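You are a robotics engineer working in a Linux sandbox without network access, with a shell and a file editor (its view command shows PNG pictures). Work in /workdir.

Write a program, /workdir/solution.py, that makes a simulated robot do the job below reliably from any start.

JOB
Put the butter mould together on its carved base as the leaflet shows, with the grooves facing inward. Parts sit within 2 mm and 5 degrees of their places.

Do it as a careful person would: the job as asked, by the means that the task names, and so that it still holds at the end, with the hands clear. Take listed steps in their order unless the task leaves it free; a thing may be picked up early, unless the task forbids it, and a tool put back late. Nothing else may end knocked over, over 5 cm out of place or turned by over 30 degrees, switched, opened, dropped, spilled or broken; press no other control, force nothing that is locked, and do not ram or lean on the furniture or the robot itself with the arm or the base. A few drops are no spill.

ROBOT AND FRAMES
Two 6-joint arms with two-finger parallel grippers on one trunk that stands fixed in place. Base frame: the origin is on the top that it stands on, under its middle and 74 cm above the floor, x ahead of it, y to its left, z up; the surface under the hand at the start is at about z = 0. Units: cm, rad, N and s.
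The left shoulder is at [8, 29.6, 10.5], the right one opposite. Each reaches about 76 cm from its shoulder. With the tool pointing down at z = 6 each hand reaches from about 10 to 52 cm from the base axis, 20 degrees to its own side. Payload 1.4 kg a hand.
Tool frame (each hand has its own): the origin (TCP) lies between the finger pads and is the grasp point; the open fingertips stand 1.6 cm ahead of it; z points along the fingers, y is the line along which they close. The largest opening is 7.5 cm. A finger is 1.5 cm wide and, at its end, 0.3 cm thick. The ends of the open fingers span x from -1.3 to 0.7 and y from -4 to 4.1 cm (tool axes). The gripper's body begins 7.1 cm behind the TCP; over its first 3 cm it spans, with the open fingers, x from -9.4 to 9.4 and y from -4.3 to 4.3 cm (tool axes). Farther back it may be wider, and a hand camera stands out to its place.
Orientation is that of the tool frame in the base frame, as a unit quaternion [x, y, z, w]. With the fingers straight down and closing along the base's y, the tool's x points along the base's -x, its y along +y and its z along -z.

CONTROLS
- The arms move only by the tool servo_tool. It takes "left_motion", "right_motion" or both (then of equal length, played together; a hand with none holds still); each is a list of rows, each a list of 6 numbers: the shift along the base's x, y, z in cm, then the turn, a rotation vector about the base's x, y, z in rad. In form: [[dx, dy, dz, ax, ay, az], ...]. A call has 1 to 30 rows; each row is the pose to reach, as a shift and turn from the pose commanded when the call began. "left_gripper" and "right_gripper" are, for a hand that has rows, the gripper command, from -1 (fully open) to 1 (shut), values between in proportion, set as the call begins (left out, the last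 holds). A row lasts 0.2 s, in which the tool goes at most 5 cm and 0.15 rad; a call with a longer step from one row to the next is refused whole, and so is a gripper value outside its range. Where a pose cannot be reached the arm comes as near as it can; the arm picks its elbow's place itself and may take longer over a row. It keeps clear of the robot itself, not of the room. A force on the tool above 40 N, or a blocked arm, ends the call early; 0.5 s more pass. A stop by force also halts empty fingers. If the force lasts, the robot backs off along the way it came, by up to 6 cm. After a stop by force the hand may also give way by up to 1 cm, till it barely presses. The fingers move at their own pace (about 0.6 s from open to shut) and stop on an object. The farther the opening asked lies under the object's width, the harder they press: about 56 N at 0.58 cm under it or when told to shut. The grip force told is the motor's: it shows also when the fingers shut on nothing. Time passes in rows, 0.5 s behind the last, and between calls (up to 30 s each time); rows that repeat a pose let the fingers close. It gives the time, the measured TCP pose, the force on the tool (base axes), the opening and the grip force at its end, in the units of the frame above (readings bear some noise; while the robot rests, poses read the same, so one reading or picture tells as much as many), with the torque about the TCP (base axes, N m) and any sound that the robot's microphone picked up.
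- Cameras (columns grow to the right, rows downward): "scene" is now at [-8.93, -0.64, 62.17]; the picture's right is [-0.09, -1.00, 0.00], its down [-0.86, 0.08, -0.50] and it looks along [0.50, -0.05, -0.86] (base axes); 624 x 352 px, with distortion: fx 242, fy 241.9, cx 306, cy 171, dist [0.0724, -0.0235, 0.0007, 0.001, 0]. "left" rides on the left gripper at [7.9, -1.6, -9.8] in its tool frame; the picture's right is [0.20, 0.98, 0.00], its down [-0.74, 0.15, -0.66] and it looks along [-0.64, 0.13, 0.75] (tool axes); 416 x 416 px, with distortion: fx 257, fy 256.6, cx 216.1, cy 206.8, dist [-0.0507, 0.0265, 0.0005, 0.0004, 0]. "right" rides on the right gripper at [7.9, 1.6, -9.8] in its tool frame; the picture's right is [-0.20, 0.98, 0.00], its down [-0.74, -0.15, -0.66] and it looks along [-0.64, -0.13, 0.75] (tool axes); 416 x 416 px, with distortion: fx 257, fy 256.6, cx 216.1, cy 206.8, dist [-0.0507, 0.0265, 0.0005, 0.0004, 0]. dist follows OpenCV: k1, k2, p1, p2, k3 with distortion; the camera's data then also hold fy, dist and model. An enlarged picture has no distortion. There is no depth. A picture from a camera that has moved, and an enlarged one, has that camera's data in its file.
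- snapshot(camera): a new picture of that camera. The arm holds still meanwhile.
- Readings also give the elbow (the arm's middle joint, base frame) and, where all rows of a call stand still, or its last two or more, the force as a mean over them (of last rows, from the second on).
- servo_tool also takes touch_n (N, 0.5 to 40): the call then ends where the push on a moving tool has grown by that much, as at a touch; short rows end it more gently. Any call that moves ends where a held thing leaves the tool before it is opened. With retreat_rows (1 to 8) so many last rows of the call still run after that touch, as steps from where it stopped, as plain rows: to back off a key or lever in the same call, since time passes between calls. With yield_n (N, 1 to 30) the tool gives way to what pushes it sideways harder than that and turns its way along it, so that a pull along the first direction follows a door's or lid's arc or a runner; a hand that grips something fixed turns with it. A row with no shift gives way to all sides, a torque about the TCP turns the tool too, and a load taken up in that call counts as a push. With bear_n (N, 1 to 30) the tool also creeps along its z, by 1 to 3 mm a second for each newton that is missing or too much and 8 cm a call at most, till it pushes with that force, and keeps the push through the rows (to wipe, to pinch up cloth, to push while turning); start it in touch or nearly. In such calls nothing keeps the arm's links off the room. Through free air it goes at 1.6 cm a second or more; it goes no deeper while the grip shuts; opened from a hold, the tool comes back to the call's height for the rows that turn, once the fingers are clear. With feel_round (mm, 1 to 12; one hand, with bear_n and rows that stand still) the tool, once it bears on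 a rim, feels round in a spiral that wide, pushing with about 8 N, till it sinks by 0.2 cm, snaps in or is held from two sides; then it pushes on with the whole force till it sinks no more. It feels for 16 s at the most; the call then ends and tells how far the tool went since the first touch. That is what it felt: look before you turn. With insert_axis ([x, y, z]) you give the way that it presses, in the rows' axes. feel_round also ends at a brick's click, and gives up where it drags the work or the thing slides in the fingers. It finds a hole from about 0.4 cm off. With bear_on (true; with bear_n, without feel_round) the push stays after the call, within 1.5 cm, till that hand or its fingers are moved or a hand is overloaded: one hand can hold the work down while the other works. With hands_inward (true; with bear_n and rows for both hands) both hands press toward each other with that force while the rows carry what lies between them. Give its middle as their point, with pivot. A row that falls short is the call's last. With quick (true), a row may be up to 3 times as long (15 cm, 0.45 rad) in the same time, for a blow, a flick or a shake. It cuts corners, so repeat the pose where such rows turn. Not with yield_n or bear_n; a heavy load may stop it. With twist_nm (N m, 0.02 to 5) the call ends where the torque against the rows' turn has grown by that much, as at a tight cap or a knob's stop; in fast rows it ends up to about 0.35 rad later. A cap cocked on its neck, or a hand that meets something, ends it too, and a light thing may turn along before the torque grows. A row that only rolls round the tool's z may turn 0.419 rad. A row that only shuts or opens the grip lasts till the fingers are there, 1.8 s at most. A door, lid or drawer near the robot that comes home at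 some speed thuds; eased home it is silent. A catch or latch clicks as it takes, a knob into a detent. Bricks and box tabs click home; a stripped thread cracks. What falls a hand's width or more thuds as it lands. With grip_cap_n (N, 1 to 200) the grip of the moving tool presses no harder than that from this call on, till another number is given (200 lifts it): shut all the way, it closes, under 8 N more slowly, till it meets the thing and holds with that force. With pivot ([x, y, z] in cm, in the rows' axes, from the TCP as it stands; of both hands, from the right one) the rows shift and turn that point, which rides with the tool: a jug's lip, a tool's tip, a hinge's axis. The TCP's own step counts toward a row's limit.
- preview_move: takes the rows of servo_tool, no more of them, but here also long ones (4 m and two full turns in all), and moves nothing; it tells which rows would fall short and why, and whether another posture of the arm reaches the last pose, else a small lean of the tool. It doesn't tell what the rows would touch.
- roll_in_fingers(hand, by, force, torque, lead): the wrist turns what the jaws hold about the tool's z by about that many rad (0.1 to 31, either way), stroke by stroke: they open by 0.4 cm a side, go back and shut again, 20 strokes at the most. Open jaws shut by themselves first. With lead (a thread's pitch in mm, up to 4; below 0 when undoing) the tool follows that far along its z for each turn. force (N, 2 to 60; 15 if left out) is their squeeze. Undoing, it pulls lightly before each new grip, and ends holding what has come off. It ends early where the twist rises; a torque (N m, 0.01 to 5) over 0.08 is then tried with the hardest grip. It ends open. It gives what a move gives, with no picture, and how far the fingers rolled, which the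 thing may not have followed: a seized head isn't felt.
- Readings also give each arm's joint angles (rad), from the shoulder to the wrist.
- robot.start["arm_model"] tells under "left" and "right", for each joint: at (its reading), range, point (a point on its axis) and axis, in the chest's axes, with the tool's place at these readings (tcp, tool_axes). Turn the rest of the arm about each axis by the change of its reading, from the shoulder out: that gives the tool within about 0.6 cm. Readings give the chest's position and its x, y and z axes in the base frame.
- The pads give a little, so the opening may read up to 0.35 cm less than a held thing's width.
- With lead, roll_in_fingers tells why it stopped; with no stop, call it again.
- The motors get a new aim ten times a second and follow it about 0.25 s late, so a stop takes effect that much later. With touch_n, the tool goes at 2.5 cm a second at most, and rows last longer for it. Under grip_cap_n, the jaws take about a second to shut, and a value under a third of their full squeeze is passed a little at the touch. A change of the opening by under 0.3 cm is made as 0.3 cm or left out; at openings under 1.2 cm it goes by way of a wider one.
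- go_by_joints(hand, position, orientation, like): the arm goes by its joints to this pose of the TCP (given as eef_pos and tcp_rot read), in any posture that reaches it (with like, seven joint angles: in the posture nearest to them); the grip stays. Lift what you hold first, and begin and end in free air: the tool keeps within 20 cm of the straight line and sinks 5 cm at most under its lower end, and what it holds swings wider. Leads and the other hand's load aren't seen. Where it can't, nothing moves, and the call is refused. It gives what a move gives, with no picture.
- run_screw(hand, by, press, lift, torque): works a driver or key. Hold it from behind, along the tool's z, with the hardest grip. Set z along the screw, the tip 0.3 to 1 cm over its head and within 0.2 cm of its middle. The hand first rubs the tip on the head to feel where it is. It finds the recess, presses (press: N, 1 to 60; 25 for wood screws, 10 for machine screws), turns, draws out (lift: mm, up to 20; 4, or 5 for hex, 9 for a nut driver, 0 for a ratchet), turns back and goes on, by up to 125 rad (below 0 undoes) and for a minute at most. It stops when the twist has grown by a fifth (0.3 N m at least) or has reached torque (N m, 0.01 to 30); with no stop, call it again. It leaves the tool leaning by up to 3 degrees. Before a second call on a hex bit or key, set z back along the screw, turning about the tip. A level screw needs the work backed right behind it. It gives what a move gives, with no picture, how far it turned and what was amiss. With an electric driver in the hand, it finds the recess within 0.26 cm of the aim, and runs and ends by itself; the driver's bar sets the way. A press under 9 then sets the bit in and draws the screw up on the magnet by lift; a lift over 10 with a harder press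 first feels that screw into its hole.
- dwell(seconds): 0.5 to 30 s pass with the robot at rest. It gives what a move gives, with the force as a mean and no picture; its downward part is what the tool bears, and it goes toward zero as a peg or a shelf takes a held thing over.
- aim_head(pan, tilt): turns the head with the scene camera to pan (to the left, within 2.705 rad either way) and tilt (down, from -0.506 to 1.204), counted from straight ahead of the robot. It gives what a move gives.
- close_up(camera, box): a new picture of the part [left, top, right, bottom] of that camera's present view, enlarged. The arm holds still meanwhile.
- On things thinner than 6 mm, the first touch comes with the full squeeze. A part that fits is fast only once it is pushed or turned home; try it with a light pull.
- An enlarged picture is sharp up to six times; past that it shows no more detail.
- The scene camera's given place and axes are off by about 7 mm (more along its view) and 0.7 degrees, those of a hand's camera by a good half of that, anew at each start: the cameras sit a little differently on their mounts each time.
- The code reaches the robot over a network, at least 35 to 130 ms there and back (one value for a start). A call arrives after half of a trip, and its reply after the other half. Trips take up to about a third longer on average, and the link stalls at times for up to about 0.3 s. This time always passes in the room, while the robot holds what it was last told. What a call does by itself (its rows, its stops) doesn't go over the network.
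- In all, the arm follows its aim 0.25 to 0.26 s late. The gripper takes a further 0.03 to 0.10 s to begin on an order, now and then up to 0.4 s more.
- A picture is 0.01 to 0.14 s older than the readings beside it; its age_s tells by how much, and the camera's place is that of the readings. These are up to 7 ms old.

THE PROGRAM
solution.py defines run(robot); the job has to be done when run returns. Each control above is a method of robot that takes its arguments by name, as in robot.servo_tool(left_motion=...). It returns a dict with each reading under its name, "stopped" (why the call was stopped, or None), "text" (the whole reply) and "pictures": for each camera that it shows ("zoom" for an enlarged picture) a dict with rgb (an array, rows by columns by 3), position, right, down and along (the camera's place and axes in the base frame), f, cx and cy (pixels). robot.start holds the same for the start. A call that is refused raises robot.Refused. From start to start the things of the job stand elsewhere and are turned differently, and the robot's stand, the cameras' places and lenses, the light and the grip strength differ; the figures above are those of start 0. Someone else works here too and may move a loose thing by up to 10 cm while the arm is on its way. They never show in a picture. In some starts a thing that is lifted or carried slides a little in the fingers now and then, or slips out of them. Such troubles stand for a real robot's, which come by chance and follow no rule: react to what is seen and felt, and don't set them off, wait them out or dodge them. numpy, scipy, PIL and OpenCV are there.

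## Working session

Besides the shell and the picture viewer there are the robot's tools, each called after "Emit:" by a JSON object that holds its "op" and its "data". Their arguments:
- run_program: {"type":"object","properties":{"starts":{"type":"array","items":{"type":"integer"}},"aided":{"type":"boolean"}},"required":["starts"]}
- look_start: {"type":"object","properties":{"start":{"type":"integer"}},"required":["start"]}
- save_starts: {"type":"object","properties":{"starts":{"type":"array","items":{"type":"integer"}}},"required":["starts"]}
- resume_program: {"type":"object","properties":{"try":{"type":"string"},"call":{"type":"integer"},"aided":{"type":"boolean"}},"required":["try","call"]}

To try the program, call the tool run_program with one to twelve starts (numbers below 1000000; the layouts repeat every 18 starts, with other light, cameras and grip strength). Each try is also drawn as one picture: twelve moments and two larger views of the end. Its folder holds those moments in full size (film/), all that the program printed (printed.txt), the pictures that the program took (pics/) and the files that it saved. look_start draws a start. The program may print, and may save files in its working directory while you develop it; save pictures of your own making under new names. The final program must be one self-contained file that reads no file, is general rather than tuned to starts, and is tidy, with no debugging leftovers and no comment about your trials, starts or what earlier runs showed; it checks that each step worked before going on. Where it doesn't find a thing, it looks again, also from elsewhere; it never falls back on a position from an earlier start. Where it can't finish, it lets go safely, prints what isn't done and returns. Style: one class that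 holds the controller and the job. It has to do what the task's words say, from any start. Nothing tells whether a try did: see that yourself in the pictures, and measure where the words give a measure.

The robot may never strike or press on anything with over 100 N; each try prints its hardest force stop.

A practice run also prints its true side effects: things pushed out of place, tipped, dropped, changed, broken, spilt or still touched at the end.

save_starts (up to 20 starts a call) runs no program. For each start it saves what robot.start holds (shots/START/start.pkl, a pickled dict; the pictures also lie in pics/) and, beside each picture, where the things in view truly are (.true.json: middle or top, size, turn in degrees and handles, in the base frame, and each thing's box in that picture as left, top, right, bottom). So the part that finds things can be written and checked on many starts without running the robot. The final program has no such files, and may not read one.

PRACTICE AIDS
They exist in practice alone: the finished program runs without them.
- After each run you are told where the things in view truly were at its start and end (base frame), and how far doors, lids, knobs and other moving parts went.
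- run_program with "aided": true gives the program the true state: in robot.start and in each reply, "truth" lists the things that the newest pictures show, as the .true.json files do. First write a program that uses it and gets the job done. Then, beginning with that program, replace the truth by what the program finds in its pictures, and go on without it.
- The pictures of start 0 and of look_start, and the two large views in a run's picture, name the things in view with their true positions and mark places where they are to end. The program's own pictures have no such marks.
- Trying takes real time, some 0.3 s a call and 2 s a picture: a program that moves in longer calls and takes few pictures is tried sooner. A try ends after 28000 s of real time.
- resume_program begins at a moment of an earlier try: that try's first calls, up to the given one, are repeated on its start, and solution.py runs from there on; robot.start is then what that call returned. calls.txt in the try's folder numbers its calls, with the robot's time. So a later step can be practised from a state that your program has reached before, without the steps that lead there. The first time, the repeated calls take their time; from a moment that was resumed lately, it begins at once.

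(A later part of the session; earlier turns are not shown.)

View /workdir/tmp/a.png

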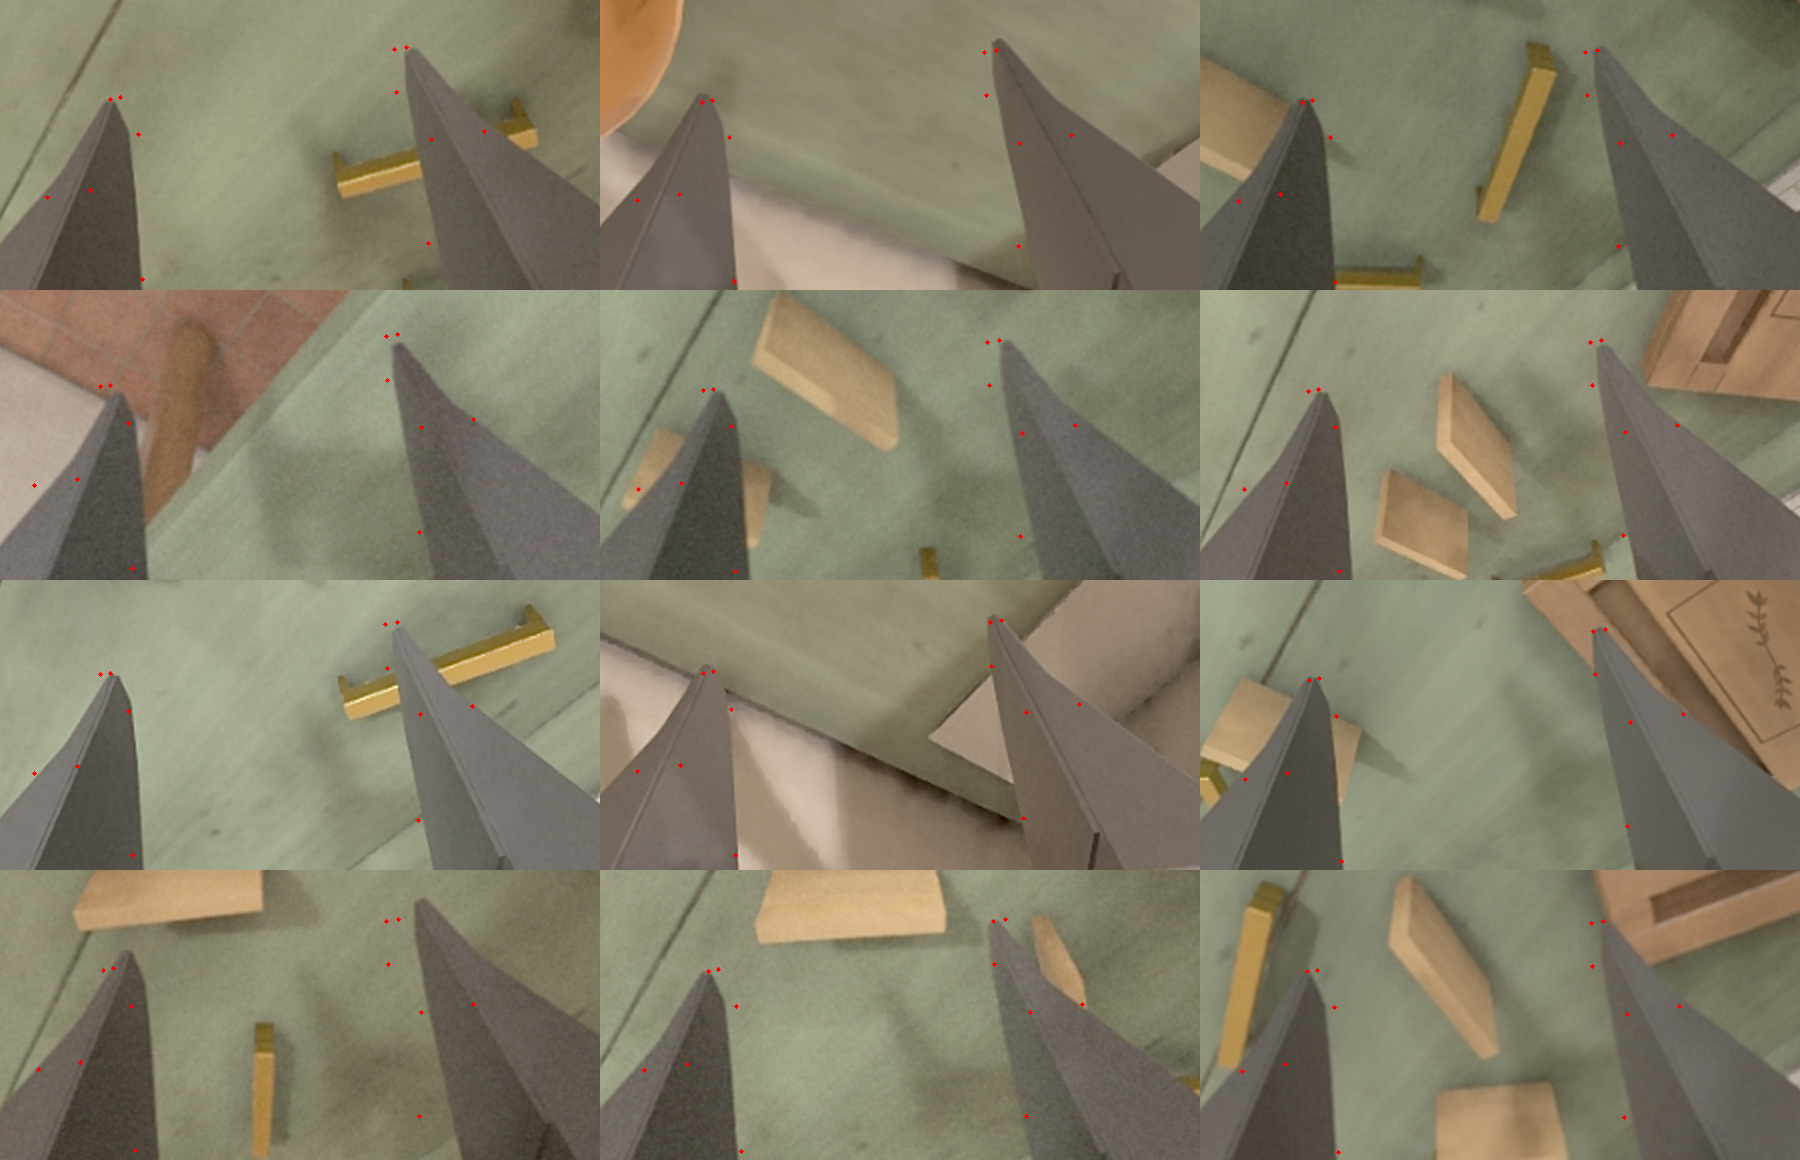

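```bash
cd /workdir && ls -la . src tmp runs && cat src/a_math.py src/b_shapes.py
```

```text
.:
total 60
drwxr-xr-x  9 agent agent 4096 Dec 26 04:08 .
drwxr-xr-x 22 root  root  4096 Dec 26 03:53 ..
drwxr-xr-x  2 agent agent 4096 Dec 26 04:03 __pycache__
-rw-r--r--  1 agent agent  824 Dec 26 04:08 dev.py
-rw-r--r--  1 agent agent 4128 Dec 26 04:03 exp_lib.py
-rw-r--r--  1 agent agent  571 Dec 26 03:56 mont.py
drwxr-xr-x  2 agent agent 4096 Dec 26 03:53 pics
drwxr-xr-x  8 agent agent 4096 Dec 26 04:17 runs
drwxr-xr-x 20 agent agent 4096 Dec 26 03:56 shots
-rw-r--r--  1 agent agent 1782 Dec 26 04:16 solution.py
drwxr-xr-x  2 agent agent 4096 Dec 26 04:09 src
drwxr-xr-x  3 agent agent 4096 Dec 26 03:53 start0
drwxr-xr-x  2 agent agent 4096 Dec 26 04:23 tmp

runs:
total 32
drwxr-xr-x 8 agent agent 4096 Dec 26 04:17 .
drwxr-xr-x 9 agent agent 4096 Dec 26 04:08 ..
drwxr-xr-x 4 agent agent 4096 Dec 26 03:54 001_start0
drwxr-xr-x 4 agent agent 4096 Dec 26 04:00 003_start0
drwxr-xr-x 4 agent agent 4096 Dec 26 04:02 004_start13
drwxr-xr-x 4 agent agent 4096 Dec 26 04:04 005_start13
drwxr-xr-x 4 agent agent 4096 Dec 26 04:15 006_start13
drwxr-xr-x 4 agent agent 4096 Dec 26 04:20 007_start13

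src:
total 32
drwxr-xr-x 2 agent agent  4096 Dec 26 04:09 .
drwxr-xr-x 9 agent agent  4096 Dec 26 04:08 ..
-rw-r--r-- 1 agent agent  1816 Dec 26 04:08 a_math.py
-rw-r--r-- 1 agent agent  2239 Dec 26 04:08 b_shapes.py
-rw-r--r-- 1 agent agent 13927 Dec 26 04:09 c_vision.py

tmp:
total 4120
drwxr-xr-x 2 agent agent    4096 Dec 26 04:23 .
drwxr-xr-x 9 agent agent    4096 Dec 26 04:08 ..
-rw-r--r-- 1 agent agent 1871338 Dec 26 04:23 a.png
-rw-r--r-- 1 agent agent    2391 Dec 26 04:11 arm.py
-rw-r--r-- 1 agent agent 2274754 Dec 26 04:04 b.png
-rw-r--r-- 1 agent agent     771 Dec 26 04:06 col.py
-rw-r--r-- 1 agent agent     961 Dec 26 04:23 fing.py
-rw-r--r-- 1 agent agent    2832 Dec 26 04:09 geo.py
-rw-r--r-- 1 agent agent    3748 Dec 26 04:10 geo2.py
-rw-r--r-- 1 agent agent     976 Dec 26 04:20 hand.py
-rw-r--r-- 1 agent agent   16391 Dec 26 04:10 hands13.pkl
-rw-r--r-- 1 agent agent    1525 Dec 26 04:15 hyst.py
-rw-r--r-- 1 agent agent    1576 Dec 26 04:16 hyst2.py
-rw-r--r-- 1 agent agent    1394 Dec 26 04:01 k.py
-rw-r--r-- 1 agent agent     812 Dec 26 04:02 leaf.py
"""Assembles the butter mould: sides, end boards, ties, plunger, in the leaflet's order.

Lengths are in cm, angles in rad, poses are 4 x 4 matrices. The parts are found by fitting
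their known shapes to the pictures, and the same fit tells where each hand truly is.
"""
import itertools
from types import SimpleNamespace as Record

import cv2
import numpy as np
from scipy.spatial.transform import Rotation

DEG = np.pi / 180
X, Y, Z = np.eye(3)


# ---------------------------------------------------------------- poses

def turn(vector):
    return cv2.Rodrigues(np.asarray(vector, float))[0]


def turn_of(rotation):
    return Rotation.from_matrix(rotation).as_rotvec()


def pose(place=(0, 0, 0), rotation=None):
    out = np.eye(4)
    out[:3, 3] = place
    if rotation is not None:
        out[:3, :3] = rotation
    return out


def flat_pose(x, y, z, yaw):
    return pose((x, y, z), turn(Z * yaw))


def inverse(frame):
    return pose(-frame[:3, :3].T @ frame[:3, 3], frame[:3, :3].T)


def carry(frame, points):
    return np.asarray(points, float) @ frame[:3, :3].T + frame[:3, 3]


def nudge(frame, step):
    """The frame, shifted by step[:3] and turned about its own origin by step[3:], in base axes."""
    return pose(frame[:3, 3] + step[:3], turn(step[3:]) @ frame[:3, :3])


def gap(goal, frame):
    """The step that nudges frame onto goal."""
    return np.r_[goal[:3, 3] - frame[:3, 3], turn_of(goal[:3, :3] @ frame[:3, :3].T)]


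def blend(first, second, share):
    return nudge(first, gap(second, first) * share)


def lifted(frame, height):
    return pose(Z * height) @ frame


def yaw_of(frame):
    return np.arctan2(frame[1, 0], frame[0, 0])


def skew(v):
    return np.array([[0, -v[2], v[1]], [v[2], 0, -v[0]], [-v[1], v[0], 0]])


def norm(v):
    return float(np.linalg.norm(v))


# ---------------------------------------------------------------- shapes

def mirrored(boxes, axes):
    """The boxes (x0, x1, y0, y1, z0, z1) together with their mirror images along the axes."""
    for axis in axes:
        flipped = [list(box) for box in boxes]
        for box in flipped:
            box[2 * axis:2 * axis + 2] = -box[2 * axis + 1], -box[2 * axis]
        boxes = list(boxes) + flipped
    return list(boxes)


def creases(boxes):
    """The straight edges of a union of boxes, as pairs of end points."""
    cuts = [np.unique(boxes[:, :, axis].round(4)) for axis in range(3)]
    middles = np.stack(np.meshgrid(*[(c[1:] + c[:-1]) / 2 for c in cuts], indexing="ij"), -1)[..., None, :]
    solid = np.pad(((middles > boxes[:, 0]) & (middles < boxes[:, 1])).all(-1).any(-1), 1)
    edges = []
    for a, b, c in ((0, 1, 2), (1, 2, 0), (2, 0, 1)):
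        cells = solid.transpose(a, b, c).astype(int)
        code = cells[:, :-1, :-1] + 2 * cells[:, 1:, :-1] + 4 * cells[:, :-1, 1:] + 8 * cells[:, 1:, 1:]
        code[np.isin(code, (3, 5, 10, 12, 15))] = 0
        for j, k in zip(*np.nonzero(code.any(0))):
            ends = np.flatnonzero(np.diff(code[:, j, k]))
            for i0, i1 in zip(ends, ends[1:]):
                if code[i0 + 1, j, k]:
                    edge = np.zeros((2, 3))
                    edge[:, a], edge[:, b], edge[:, c] = (cuts[a][i0], cuts[a][i1]), cuts[b][j], cuts[c][k]
                    edges.append(edge)
    return np.array(edges)


def corners(box):
    return np.array(list(itertools.product(*box.T)))


def shape(boxes, posts=()):
    """A solid of boxes and upright round posts (radius, z0, z1), with its origin under its middle."""
    sharp = np.array(boxes, float).reshape(-1, 3, 2).transpose(0, 2, 1)
    blunt = [[(-r, -r, z0), (r, r, z1)] for r, z0, z1 in posts]
    solid = np.array(list(sharp) + blunt)
    ring = np.array([turn(Z * a) @ X for a in np.arange(10) * np.pi / 5])
    hulls = [corners(box) for box in sharp]
    hulls += [np.r_[ring * r + Z * z0, ring * r + Z * z1] for r, z0, z1 in posts]
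    bounds = np.array([solid[:, 0].min(0), solid[:, 1].max(0)])
    return Record(boxes=solid, sharp=len(sharp), edges=creases(sharp), hulls=hulls, bounds=bounds)
```

```bash
cd /workdir && cat src/c_vision.py dev.py exp_lib.py mont.py
```

```text
# ---------------------------------------------------------------- pictures

GAMMA = 2.2


def ramp(value, low, high):
    return np.clip((value - low) / (high - low), 0, 1)


def camera_pose(picture):
    axes = np.array([picture["right"], picture["down"], picture["along"]]).T
    return pose(picture["position"], Rotation.from_matrix(axes).as_matrix())


def chroma(rgb, blur):
    smooth = cv2.GaussianBlur(rgb.astype(np.float32), (0, 0), blur) + 4
    return np.log(smooth[..., 0] / smooth[..., 1]), np.log(smooth[..., 1] / smooth[..., 2])


def make_view(picture, carrier, mount, tint):
    """A picture, ready for fitting. Its camera rides on carrier; tint is the table's chroma."""
    rgb = picture["rgb"].astype(np.float32)
    red, yellow = chroma(rgb, 0.8)
    red, yellow = red - tint[0], yellow - tint[1]
    wood = ramp(red + 0.25 * np.clip(yellow, 0, 0.6), 0.17, 0.33) * ramp(yellow, -0.04, 0.06)
    grey = cv2.GaussianBlur(yellow, (0, 0), 1.2) < -0.09
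    linear = (rgb / 255) ** GAMMA
    warmth = linear[..., 0] - np.exp(GAMMA * tint[0]) * linear[..., 1]
    layers = np.dstack([linear.mean(2), warmth, wood, grey]).astype(np.float32)
    return Record(rgb=picture["rgb"], layers=layers, wood=wood, grey=grey, red=red, yellow=yellow,
                  carrier=carrier, mount=mount, size=np.array(rgb.shape[1::-1]),
                  focal=np.array([picture["f"], picture.get("fy", picture["f"])]),
                  centre=np.array([picture["cx"], picture["cy"]]),
                  lens=np.array(picture.get("dist", np.zeros(5)), float))


def eye(view):
    return view.carrier.pose @ view.mount


def project(view, points, frame=None):
    """Pixels and depths of points that are given in the base frame."""
    frame = eye(view) if frame is None else frame
    local = (points - frame[:3, 3]) @ frame[:3, :3]
    flat = local[..., :2] / np.maximum(local[..., 2:], 0.5)
    if view.lens.any():
        k1, k2, p1, p2, k3 = view.lens
        x, y = flat[..., 0], flat[..., 1]
        r2 = np.minimum(x * x + y * y, 3.0)
        scale = 1 + r2 * (k1 + r2 * (k2 + r2 * k3))
        flat = np.stack([x * scale + 2 * p1 * x * y + p2 * (r2 + 2 * x * x),
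                         y * scale + 2 * p2 * x * y + p1 * (r2 + 2 * y * y)], -1)
    return flat * view.focal + view.centre, local[..., 2]


def sight_lines(view, pixels):
    """Base-frame directions through the pixels, scaled to a depth of one."""
    flat = (np.asarray(pixels, float) - view.centre) / view.focal
    if view.lens.any():
        flat = cv2.undistortPoints(flat.reshape(-1, 1, 2), np.eye(3), view.lens).reshape(flat.shape)
    return np.concatenate([flat, np.ones(flat.shape[:-1] + (1,))], -1) @ eye(view)[:3, :3].T


def in_frame(view, pixels, margin=0):
    return ((pixels > margin) & (pixels < view.size - 1 - margin)).all(-1)


def cast(origin, lines, things, shrink=0.0):
    """For each line: the depth, thing and flat face that it meets first (-1: none or round)."""
    depth = np.full(len(lines), np.inf)
    owner, face = np.full(len(lines), -1), np.full(len(lines), -1)
    for index, thing in enumerate(things):
        rotation = thing.pose[:3, :3]
        start, ways = (origin - thing.pose[:3, 3]) @ rotation, lines @ rotation
        ways = 1 / np.where(np.abs(ways) < 1e-9, 1e-9, ways)
        low, high = (thing.shape.bounds[0] - start) * ways, (thing.shape.bounds[1] - start) * ways
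        near = np.flatnonzero(np.minimum(low, high).max(1) < np.maximum(low, high).min(1))
        if not len(near):
            continue
        boxes = thing.shape.boxes
        low = (boxes[:, 0] + shrink - start) * ways[near, None]
        high = (boxes[:, 1] - shrink - start) * ways[near, None]
        entries = np.minimum(low, high)
        entry = entries.max(2)
        entry = np.where((entry < np.maximum(low, high).min(2)) & (entry > 0), entry, np.inf)
        first, rows = entry.argmin(1), np.arange(len(near))
        axis = entries[rows, first].argmax(1)
        level = boxes[first, (ways[near, axis] < 0).astype(int), axis]
        label = np.where(first < thing.shape.sharp, axis + 3 * np.round(level * 20 + 1000).astype(int), -1)
        closer = entry[rows, first] < depth[near]
        hit = near[closer]
        depth[hit], owner[hit], face[hit] = entry[rows, first][closer], index, label[closer]
    return depth, owner, face


def outline(view, things, spacing):
    """Points along the visible edges of the things, with what lies to either side of them."""
    frame = eye(view)
    local, ways, owners, lines = [], [], [], []
    for index, thing in enumerate(things):
        edges = thing.shape.edges
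        pixels, depth = project(view, carry(thing.pose, edges), frame)
        length = np.linalg.norm(pixels[:, 1] - pixels[:, 0], axis=1)
        counts = np.where(depth.max(1) > 2, np.minimum(length / spacing, 150), 0).astype(int)
        line = np.repeat(np.arange(len(edges)), counts)
        share = (np.arange(len(line)) - (np.cumsum(counts) - counts)[line] + 1) / (counts[line] + 1)
        span = edges[line, 1] - edges[line, 0]
        local.append(edges[line, 0] + span * share[:, None])
        ways.append(span / np.linalg.norm(span, axis=1, keepdims=True) @ thing.pose[:3, :3].T)
        owners.append(np.full(len(line), index))
        lines.append(line)
    points = np.concatenate([carry(thing.pose, own) for thing, own in zip(things, local)])
    local, ways, owners, lines = map(np.concatenate, (local, ways, owners, lines))
    pixels, depth = project(view, points, frame)
    keep = np.flatnonzero(in_frame(view, pixels, 4) & (depth > 2))
    keep = keep[cast(frame[:3, 3], points[keep] - frame[:3, 3], things, 0.003)[0] > 0.999]
    local, points, ways, owners, lines, pixels = (a[keep] for a in (local, points, ways, owners, lines, pixels))
    along = project(view, points + 0.01 * ways, frame)[0] - pixels
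    along /= np.linalg.norm(along, axis=1, keepdims=True) + 1e-12
    across = along[:, ::-1] * [1, -1]
    probes = pixels[:, None] + across[:, None] * np.array([-3.0, -0.6, 0.6, 3.0])[:, None]
    owner, face = np.zeros((2, 0, 4), int)
    if len(pixels):
        _, owner, face = cast(frame[:3, 3], sight_lines(view, probes.reshape(-1, 2)), things)
        owner, face = owner.reshape(-1, 4), face.reshape(-1, 4)
    label = owner * 100000 + face
    rim = (owner[:, :2] < 0).all(1).astype(int) - (owner[:, 2:] < 0).all(1)
    wide = (label[:, 0] == label[:, 1]) & (label[:, 2] == label[:, 3])
    rounded = ((owner >= 0) & (face < 0)).any(1)
    usable = (label[:, 1] != label[:, 2]) & ~rounded & ((rim != 0) | wide)
    return Record(view=view, local=local[usable], owners=owners[usable], lines=lines[usable], pixels=pixels[usable],
                  along=along[usable], across=across[usable], rim=rim[usable], wide=wide[usable])


def find_edges(marks, reach):
    """Adds to each outline point the three clearest edges within reach pixels across it."""
    step = 0.5 if reach < 7 else 1.0
    offsets = np.arange(-reach - 3, reach + 3.01, step)
    slides = np.linspace(-3, 3, 5)
    count = len(marks.pixels)
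    marks.offsets, marks.strength, marks.open = np.zeros((count, 3)), np.zeros((count, 3)), np.zeros(count, bool)
    if not count:
        return marks
    grid = (marks.pixels[:, None, None] + marks.across[:, None, None] * offsets[:, None]
            + marks.along[:, None, None] * slides[:, None, None]).reshape(count, -1, 2).astype(np.float32)
    profile = cv2.remap(marks.view.layers, grid[..., 0], grid[..., 1], cv2.INTER_LINEAR,
                        borderMode=cv2.BORDER_REPLICATE).reshape(count, len(slides), -1, 4).mean(1)
    light, warmth, wood, grey = (np.ascontiguousarray(profile[..., k]) for k in range(4))
    taps = np.arange(-3, 3.01, step)
    slope = taps * np.exp(-taps ** 2 / 1.6)
    slope = (slope / slope[slope > 0].sum())[None].astype(np.float32)
    box = np.full((1, len(taps)), 1 / len(taps), np.float32)
    level = GAMMA * (cv2.filter2D(light, -1, box) ** (1 / GAMMA) + 0.06) ** GAMMA
    woody, hidden = cv2.filter2D(wood, -1, box), cv2.filter2D(grey, -1, box) > 0.12
    rim = marks.rim[:, None]
    change = np.where(rim != 0, rim * cv2.filter2D(warmth, -1, slope) * 2, np.abs(cv2.filter2D(light, -1, slope)))
    trust = np.where(rim != 0, ramp(rim * cv2.filter2D(wood, -1, slope), 0.03, 0.25), ramp(woody, 0.4, 0.7))
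    inner = np.abs(offsets[1:-1]) <= reach
    left, mid, right = change[:, :-2], change[:, 1:-1], change[:, 2:]
    strength = ramp(mid / level[:, 1:-1], 0.02, 0.16) * trust[:, 1:-1]
    strength *= (mid > left) & (mid >= right) & inner & ~hidden[:, 1:-1]
    place = offsets[1:-1] + step * 0.5 * (right - left) / np.maximum(2 * mid - left - right, 1e-6)
    best = np.argsort(-strength, 1)[:, :3]
    marks.strength = np.take_along_axis(strength, best, 1)
    marks.offsets = np.where(marks.strength > 0, np.take_along_axis(place, best, 1), 1e3)
    marks.open = ~hidden[:, len(offsets) // 2]
    return marks


# ---------------------------------------------------------------- fitting

def link(child, parent, expected, spread):
    """The belief that child sits at expected in parent's frame (the base's, for None).

    spread holds six standard deviations along and about the child's axes, or is a 6 x 6 covariance.
    """
    spread = np.asarray(spread, float)
    weight = np.diag(1 / spread) if spread.ndim == 1 else np.linalg.inv(np.linalg.cholesky(spread))
    return Record(child=child, parent=parent, expected=expected, weight=weight)


def link_terms(links, slots):
    size = 6 * len(slots)
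    matrix, vector, cost = np.eye(size) * 1e-6, np.zeros(size), 0.0
    for tie in links:
        goal = tie.expected if tie.parent is None else tie.parent.pose @ tie.expected
        axes = tie.weight @ np.kron(np.eye(2), goal[:3, :3].T)
        slope = np.zeros((6, size))
        if id(tie.child) in slots:
            slope[:, slots[id(tie.child)]] = axes
        if id(tie.parent) in slots:
            lever = np.eye(6)
            lever[:3, 3:] = -skew(goal[:3, 3] - tie.parent.pose[:3, 3])
            slope[:, slots[id(tie.parent)]] = -axes @ lever
        error = axes @ gap(tie.child.pose, goal)
        matrix += slope.T @ slope
        vector -= slope.T @ error
        cost += error @ error
    return matrix, vector, cost


def edge_terms(marks, things, slots, slack):
    """Normal equations of one picture; edges more than about slack pixels off count little."""
    view, frame = marks.view, eye(marks.view)
    frames = np.array([thing.pose for thing in things])[marks.owners]
    points = np.einsum("nij,nj->ni", frames[:, :3, :3], marks.local) + frames[:, :3, 3]
    pixels, depth = project(view, points, frame)
    misses = marks.offsets - ((pixels - marks.pixels) * marks.across).sum(1)[:, None]
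    merit = marks.strength / (1 + (misses / slack) ** 2) ** 2
    rows, pick = np.arange(len(points)), merit.argmax(1)
    marks.miss, marks.merit = misses[rows, pick], merit[rows, pick]
    across = marks.across * view.focal
    flat = ((points - frame[:3, 3]) @ frame[:3, :2]) / depth[:, None]
    push = np.c_[across, -(across * flat).sum(1)] / depth[:, None] @ frame[:3, :3].T
    slope = np.zeros((len(points), 6 * len(slots)))
    for index, thing in enumerate(things):
        own = marks.owners == index
        if id(thing) in slots and own.any():
            slope[own, slots[id(thing)]] = np.c_[push[own], np.cross(points[own] - thing.pose[:3, 3], push[own])]
    if id(view.carrier) in slots:
        slope[:, slots[id(view.carrier)]] -= np.c_[push, np.cross(points - view.carrier.pose[:3, 3], push)]
    _, group, members = np.unique(marks.owners * 1000 + marks.lines, return_inverse=True, return_counts=True)
    shared = (0.02 * view.focal[0] / depth) ** 2 + 0.15 ** 2
    weight = marks.merit * np.where(marks.wide, 1, 0.3) / (0.3 * slack ** 2 + 0.5 * shared * members[group])
    return slope.T @ (slope * weight[:, None]), slope.T @ (weight * np.where(weight > 0, marks.miss, 0))


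def fit(views, things, free, links, reaches=(8, 4, 2), spacing=7):
    """Moves the free bodies (things and camera carriers) till the things' edges meet the pictures'."""
    slots = {id(body): slice(6 * k, 6 * k + 6) for k, body in enumerate(free)}
    for reach in reaches:
        found = [find_edges(outline(view, things, spacing), reach) for view in views]
        found = [marks for marks in found if len(marks.pixels)]
        for slack in (0.7 * reach, 0.5 * reach, 0.35 * reach, 0.35 * reach):
            matrix, vector, cost = link_terms(links, slots)
            for marks in found:
                more, pull = edge_terms(marks, things, slots, max(slack, 0.8))
                matrix, vector = matrix + more, vector + pull
            step = np.linalg.solve(matrix, vector)
            for body in free:
                body.pose = nudge(body.pose, step[slots[id(body)]])
    covariance = np.linalg.inv(matrix)
    return Record(found=found, things=things, cost=cost, covariance=covariance, slots=slots)


def support(result, thing):
    """How many of the thing's outline points lie in open view, and the share that met an edge."""
    index = [other is thing for other in result.things].index(True)
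    seen = met = 0
    for marks in result.found:
        own = (marks.owners == index) & marks.open
        seen += own.sum()
        met += (own & (np.abs(marks.miss) < 1.2) & (marks.merit > 0.03)).sum()
    return int(seen), met / max(seen, 1)


def silhouette(view, things, scale=1.0, frame=None):
    mask = np.zeros(np.round(view.size[::-1] * scale).astype(int), np.uint8)
    for thing in things:
        for hull in thing.shape.hulls:
            pixels, depth = project(view, carry(thing.pose, hull), frame)
            if depth.min() > 1:
                spots = np.clip(((pixels + 0.5) * scale - 0.5) * 8, -3e4, 3e4).round().astype(np.int32)
                cv2.fillConvexPoly(mask, cv2.convexHull(spots), 1, cv2.LINE_8, 3)
    return mask

import sys,pickle,json,time
sys.path.insert(0,'/workdir')
from mont import mont
def load_src(names):
    g={}
    for n in names: exec(compile(open('/workdir/src/'+n).read(),n,'exec'),g)
    return g
def draw(G,view,things,scale=2,marks=None):
    import cv2,numpy as np
    im=cv2.resize(view.rgb,None,fx=scale,fy=scale,interpolation=cv2.INTER_CUBIC)
    if marks is None:
        m=G['outline'](view,things,4)
        for p in m.pixels: cv2.circle(im,tuple(np.round(((p+.5)*scale-.5)*8).astype(int)),4,(0,255,255),-1,cv2.LINE_AA,3)
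    else:
        for p,o,mi,me in zip(marks.pixels,marks.open,marks.miss,marks.merit):
            c=(90,90,255) if not o else (0,255,0) if abs(mi)<1.2 and me>.03 else (255,0,0)
            cv2.circle(im,tuple(np.round(((p+.5)*scale-.5)*8).astype(int)),8,c,-1,cv2.LINE_AA,3)
    return im
import numpy as np, pickle
from scipy.spatial.transform import Rotation as Ro
def rv(v): return Ro.from_rotvec(v).as_matrix()
def lg(R): return Ro.from_matrix(R).as_rotvec()
DOWN=np.diag([-1.,1,-1])
def Rz(a): return rv([0,0,a])
class H:
    def __init__(s,robot):
        s.r=robot; s.log=[]; s.last=robot.start
        s.cmd={h:(np.array(robot.start[h+'_eef_pos'],float),Ro.from_quat(robot.start[h+'_tcp_rot']).as_matrix()) for h in('left','right')}
        s.log.append(('start',{},{k:v for k,v in robot.start.items()},dict(s.cmd)))
    def call(s,name,**kw):
        r=getattr(s.r,name)(**kw)
        if 'time' in r and 'left_eef_pos' in r: s.last=r
        s.log.append([name,kw,r,dict(s.cmd)])
        return r
    def pose(s,h): return np.array(s.last[h+'_eef_pos']),Ro.from_quat(s.last[h+'_tcp_rot']).as_matrix()
    def go(s,h,p,R=None,step=3.0,rstep=0.12,hold=0,**kw):
        p0,R0=s.cmd[h]; p=np.array(p,float)
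        if R is None: R=R0
        d=p-p0; w=lg(R@R0.T)
        n=max(1,int(np.ceil(max(np.linalg.norm(d)/step,np.linalg.norm(w)/rstep))))
        if n+hold>30:
            s.go(h,p0+d/2,rv(w/2)@R0,step,rstep); return s.go(h,p,R,step,rstep,hold,**kw)
        rows=[list(map(float,np.r_[d,w]*min(1,(i+1)/n))) for i in range(n+hold)]
        s.cmd[h]=(p,R)
        return s.call('servo_tool',**{h+'_motion':rows},**kw)
    def save(s):
        pickle.dump(s.log,open('log.pkl','wb'))
LO=np.array([-2.583,-1.5359,0.0349,-1.5359,0.0349,-2.0595]);HI=np.array([3.019,2.0595,3.054,1.5359,3.1067,2.0595])
def ik(h,p,R):
    """physical angles: yaw, shoulder, elbow, pitch, wrist yaw, roll"""
    B=np.array([6,30. if h=='left' else -30.,10.5])
    W=p-16.63*R[:,2]-4.4*R[:,0]-B
    a=np.arctan2(W[1],W[0]); Rl=Rz(-a)@R; z=Rl[:,2]
    q5=np.arcsin(z[1]); pit=np.arctan2(-z[2],z[0])
    r=np.hypot(W[0],W[1])-2-7.4*np.cos(pit); hh=W[2]+7.4*np.sin(pit)
    l1=26.4;l2=np.hypot(24.5,6);d=np.hypot(r,hh)
    c=(l1*l1+d*d-l2*l2)/(2*l1*d)
    if abs(c)>1: return None
    e1=np.arctan2(hh,r)+np.arccos(c); q2=np.pi/2-e1
    e2=np.arctan2(hh-l1*np.sin(e1),r-l1*np.cos(e1)); fp=np.arctan2(6,24.5)-e2
    q3=fp-q2+np.pi/2; q4=pit-fp
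    M=(rv([0,pit,0])@Rz(q5)).T@Rl
    q6=np.arctan2(M[2,1],M[1,1])
    q=np.array([a,q2,q3,q4,np.pi/2-q5,q6])
    return q
def ok(h,p,R,m=0.03):
    q=ik(h,np.array(p,float),R)
    return q is not None and (q>LO+m).all() and (q<HI-m).all()
def fkq(h,q):
    B=np.array([6,30. if h=='left' else -30.,10.5])
    fp=q[1]+q[2]-np.pi/2; pit=fp+q[3]
    p=np.array([2,0,0.])+rv([0,q[1],0])@[0,0,26.4]+rv([0,fp,0])@[24.5,0,6]+rv([0,pit,0])@[7.4,0,0]
    R=rv([0,pit,0])@Rz(np.pi/2-q[4])@rv([q[5],0,0])@np.array([[0,0,1],[0,1,0],[-1,0,0.]])
    p=p+16.63*R[:,2]+4.4*R[:,0]
    return B+Rz(q[0])@p,Rz(q[0])@R
def goq(s,h,p,R,hold=1,**kw):
    q0=ik(h,*s.cmd[h]); q1=ik(h,np.array(p,float),R)
    n=2
    while True:
        P=[fkq(h,q0+(q1-q0)*i/n) for i in range(n+1)]
        if all(np.linalg.norm(a[0]-b[0])<3.5 and np.linalg.norm(lg(a[1]@b[1].T))<0.14 for a,b in zip(P,P[1:])): break
        n+=1
    P=P[1:]+[P[-1]]*hold
    while P:
        p0,R0=s.cmd[h]; c=P[:18]; P=P[18:]
        s.cmd[h]=c[-1]
        r=s.call('servo_tool',**{h+'_motion':[list(map(float,np.r_[a-p0,lg(b@R0.T)])) for a,b in c]},**kw)
        if r['stopped'] or 'reach' in r['text']: print('PROBLEM',r['stopped'],[k for k in r if 'reach' in k])
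    return r
CAM={'right':(np.array([7.9,1.6,-9.8]),np.array([-.64,-.13,.75])),'left':(np.array([7.9,-1.6,-9.8]),np.array([-.64,.13,.75]))}
def view_pose(h,T,dist,yaw,tilt,up=15):
    """tool pose so that target T is 'up' degrees above the image centre"""
    R=Rz(np.radians(yaw))@rv([0,-np.radians(tilt),0])@DOWN
    c,a=CAM[h]; d=rv(np.array([0,1,0])*np.radians(up))@a
    d/=np.linalg.norm(d)
    return np.array(T)-R@(c+dist*d),R
def zoom_at(s,h,T,half):
    p,R=s.pose(h); c,a=CAM[h]; sg=1 if h=='right' else -1
    d=R.T@(np.array(T)-p)-c
    x=216+257*(d@[-.2*sg,.98,0])/(d@a); y=207+257*(d@[-.74,-.15*sg,-.66])/(d@a)
    x=np.clip(x,half,416-half);y=np.clip(y,half,416-half)
    return s.call('close_up',camera=h,box=[int(x-half),int(y-half),int(x+half),int(y+half)])
import sys
from PIL import Image
def mont(files, cols, out, scale=1.0):
    ims=[Image.open(f).convert('RGB') if isinstance(f,str) else Image.fromarray(f) for f in files]
    ims=[i.resize((int(i.width*scale),int(i.height*scale)),Image.LANCZOS) for i in ims]
    w=max(i.width for i in ims);h=max(i.height for i in ims)
    rows=(len(ims)+cols-1)//cols
    M=Image.new('RGB',(w*cols,h*rows))
    for k,i in enumerate(ims): M.paste(i,((k%cols)*w,(k//cols)*h))
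    M.save(out)
if __name__=='__main__':
    mont(sys.argv[4:],int(sys.argv[2]),sys.argv[1],float(sys.argv[3]))
```

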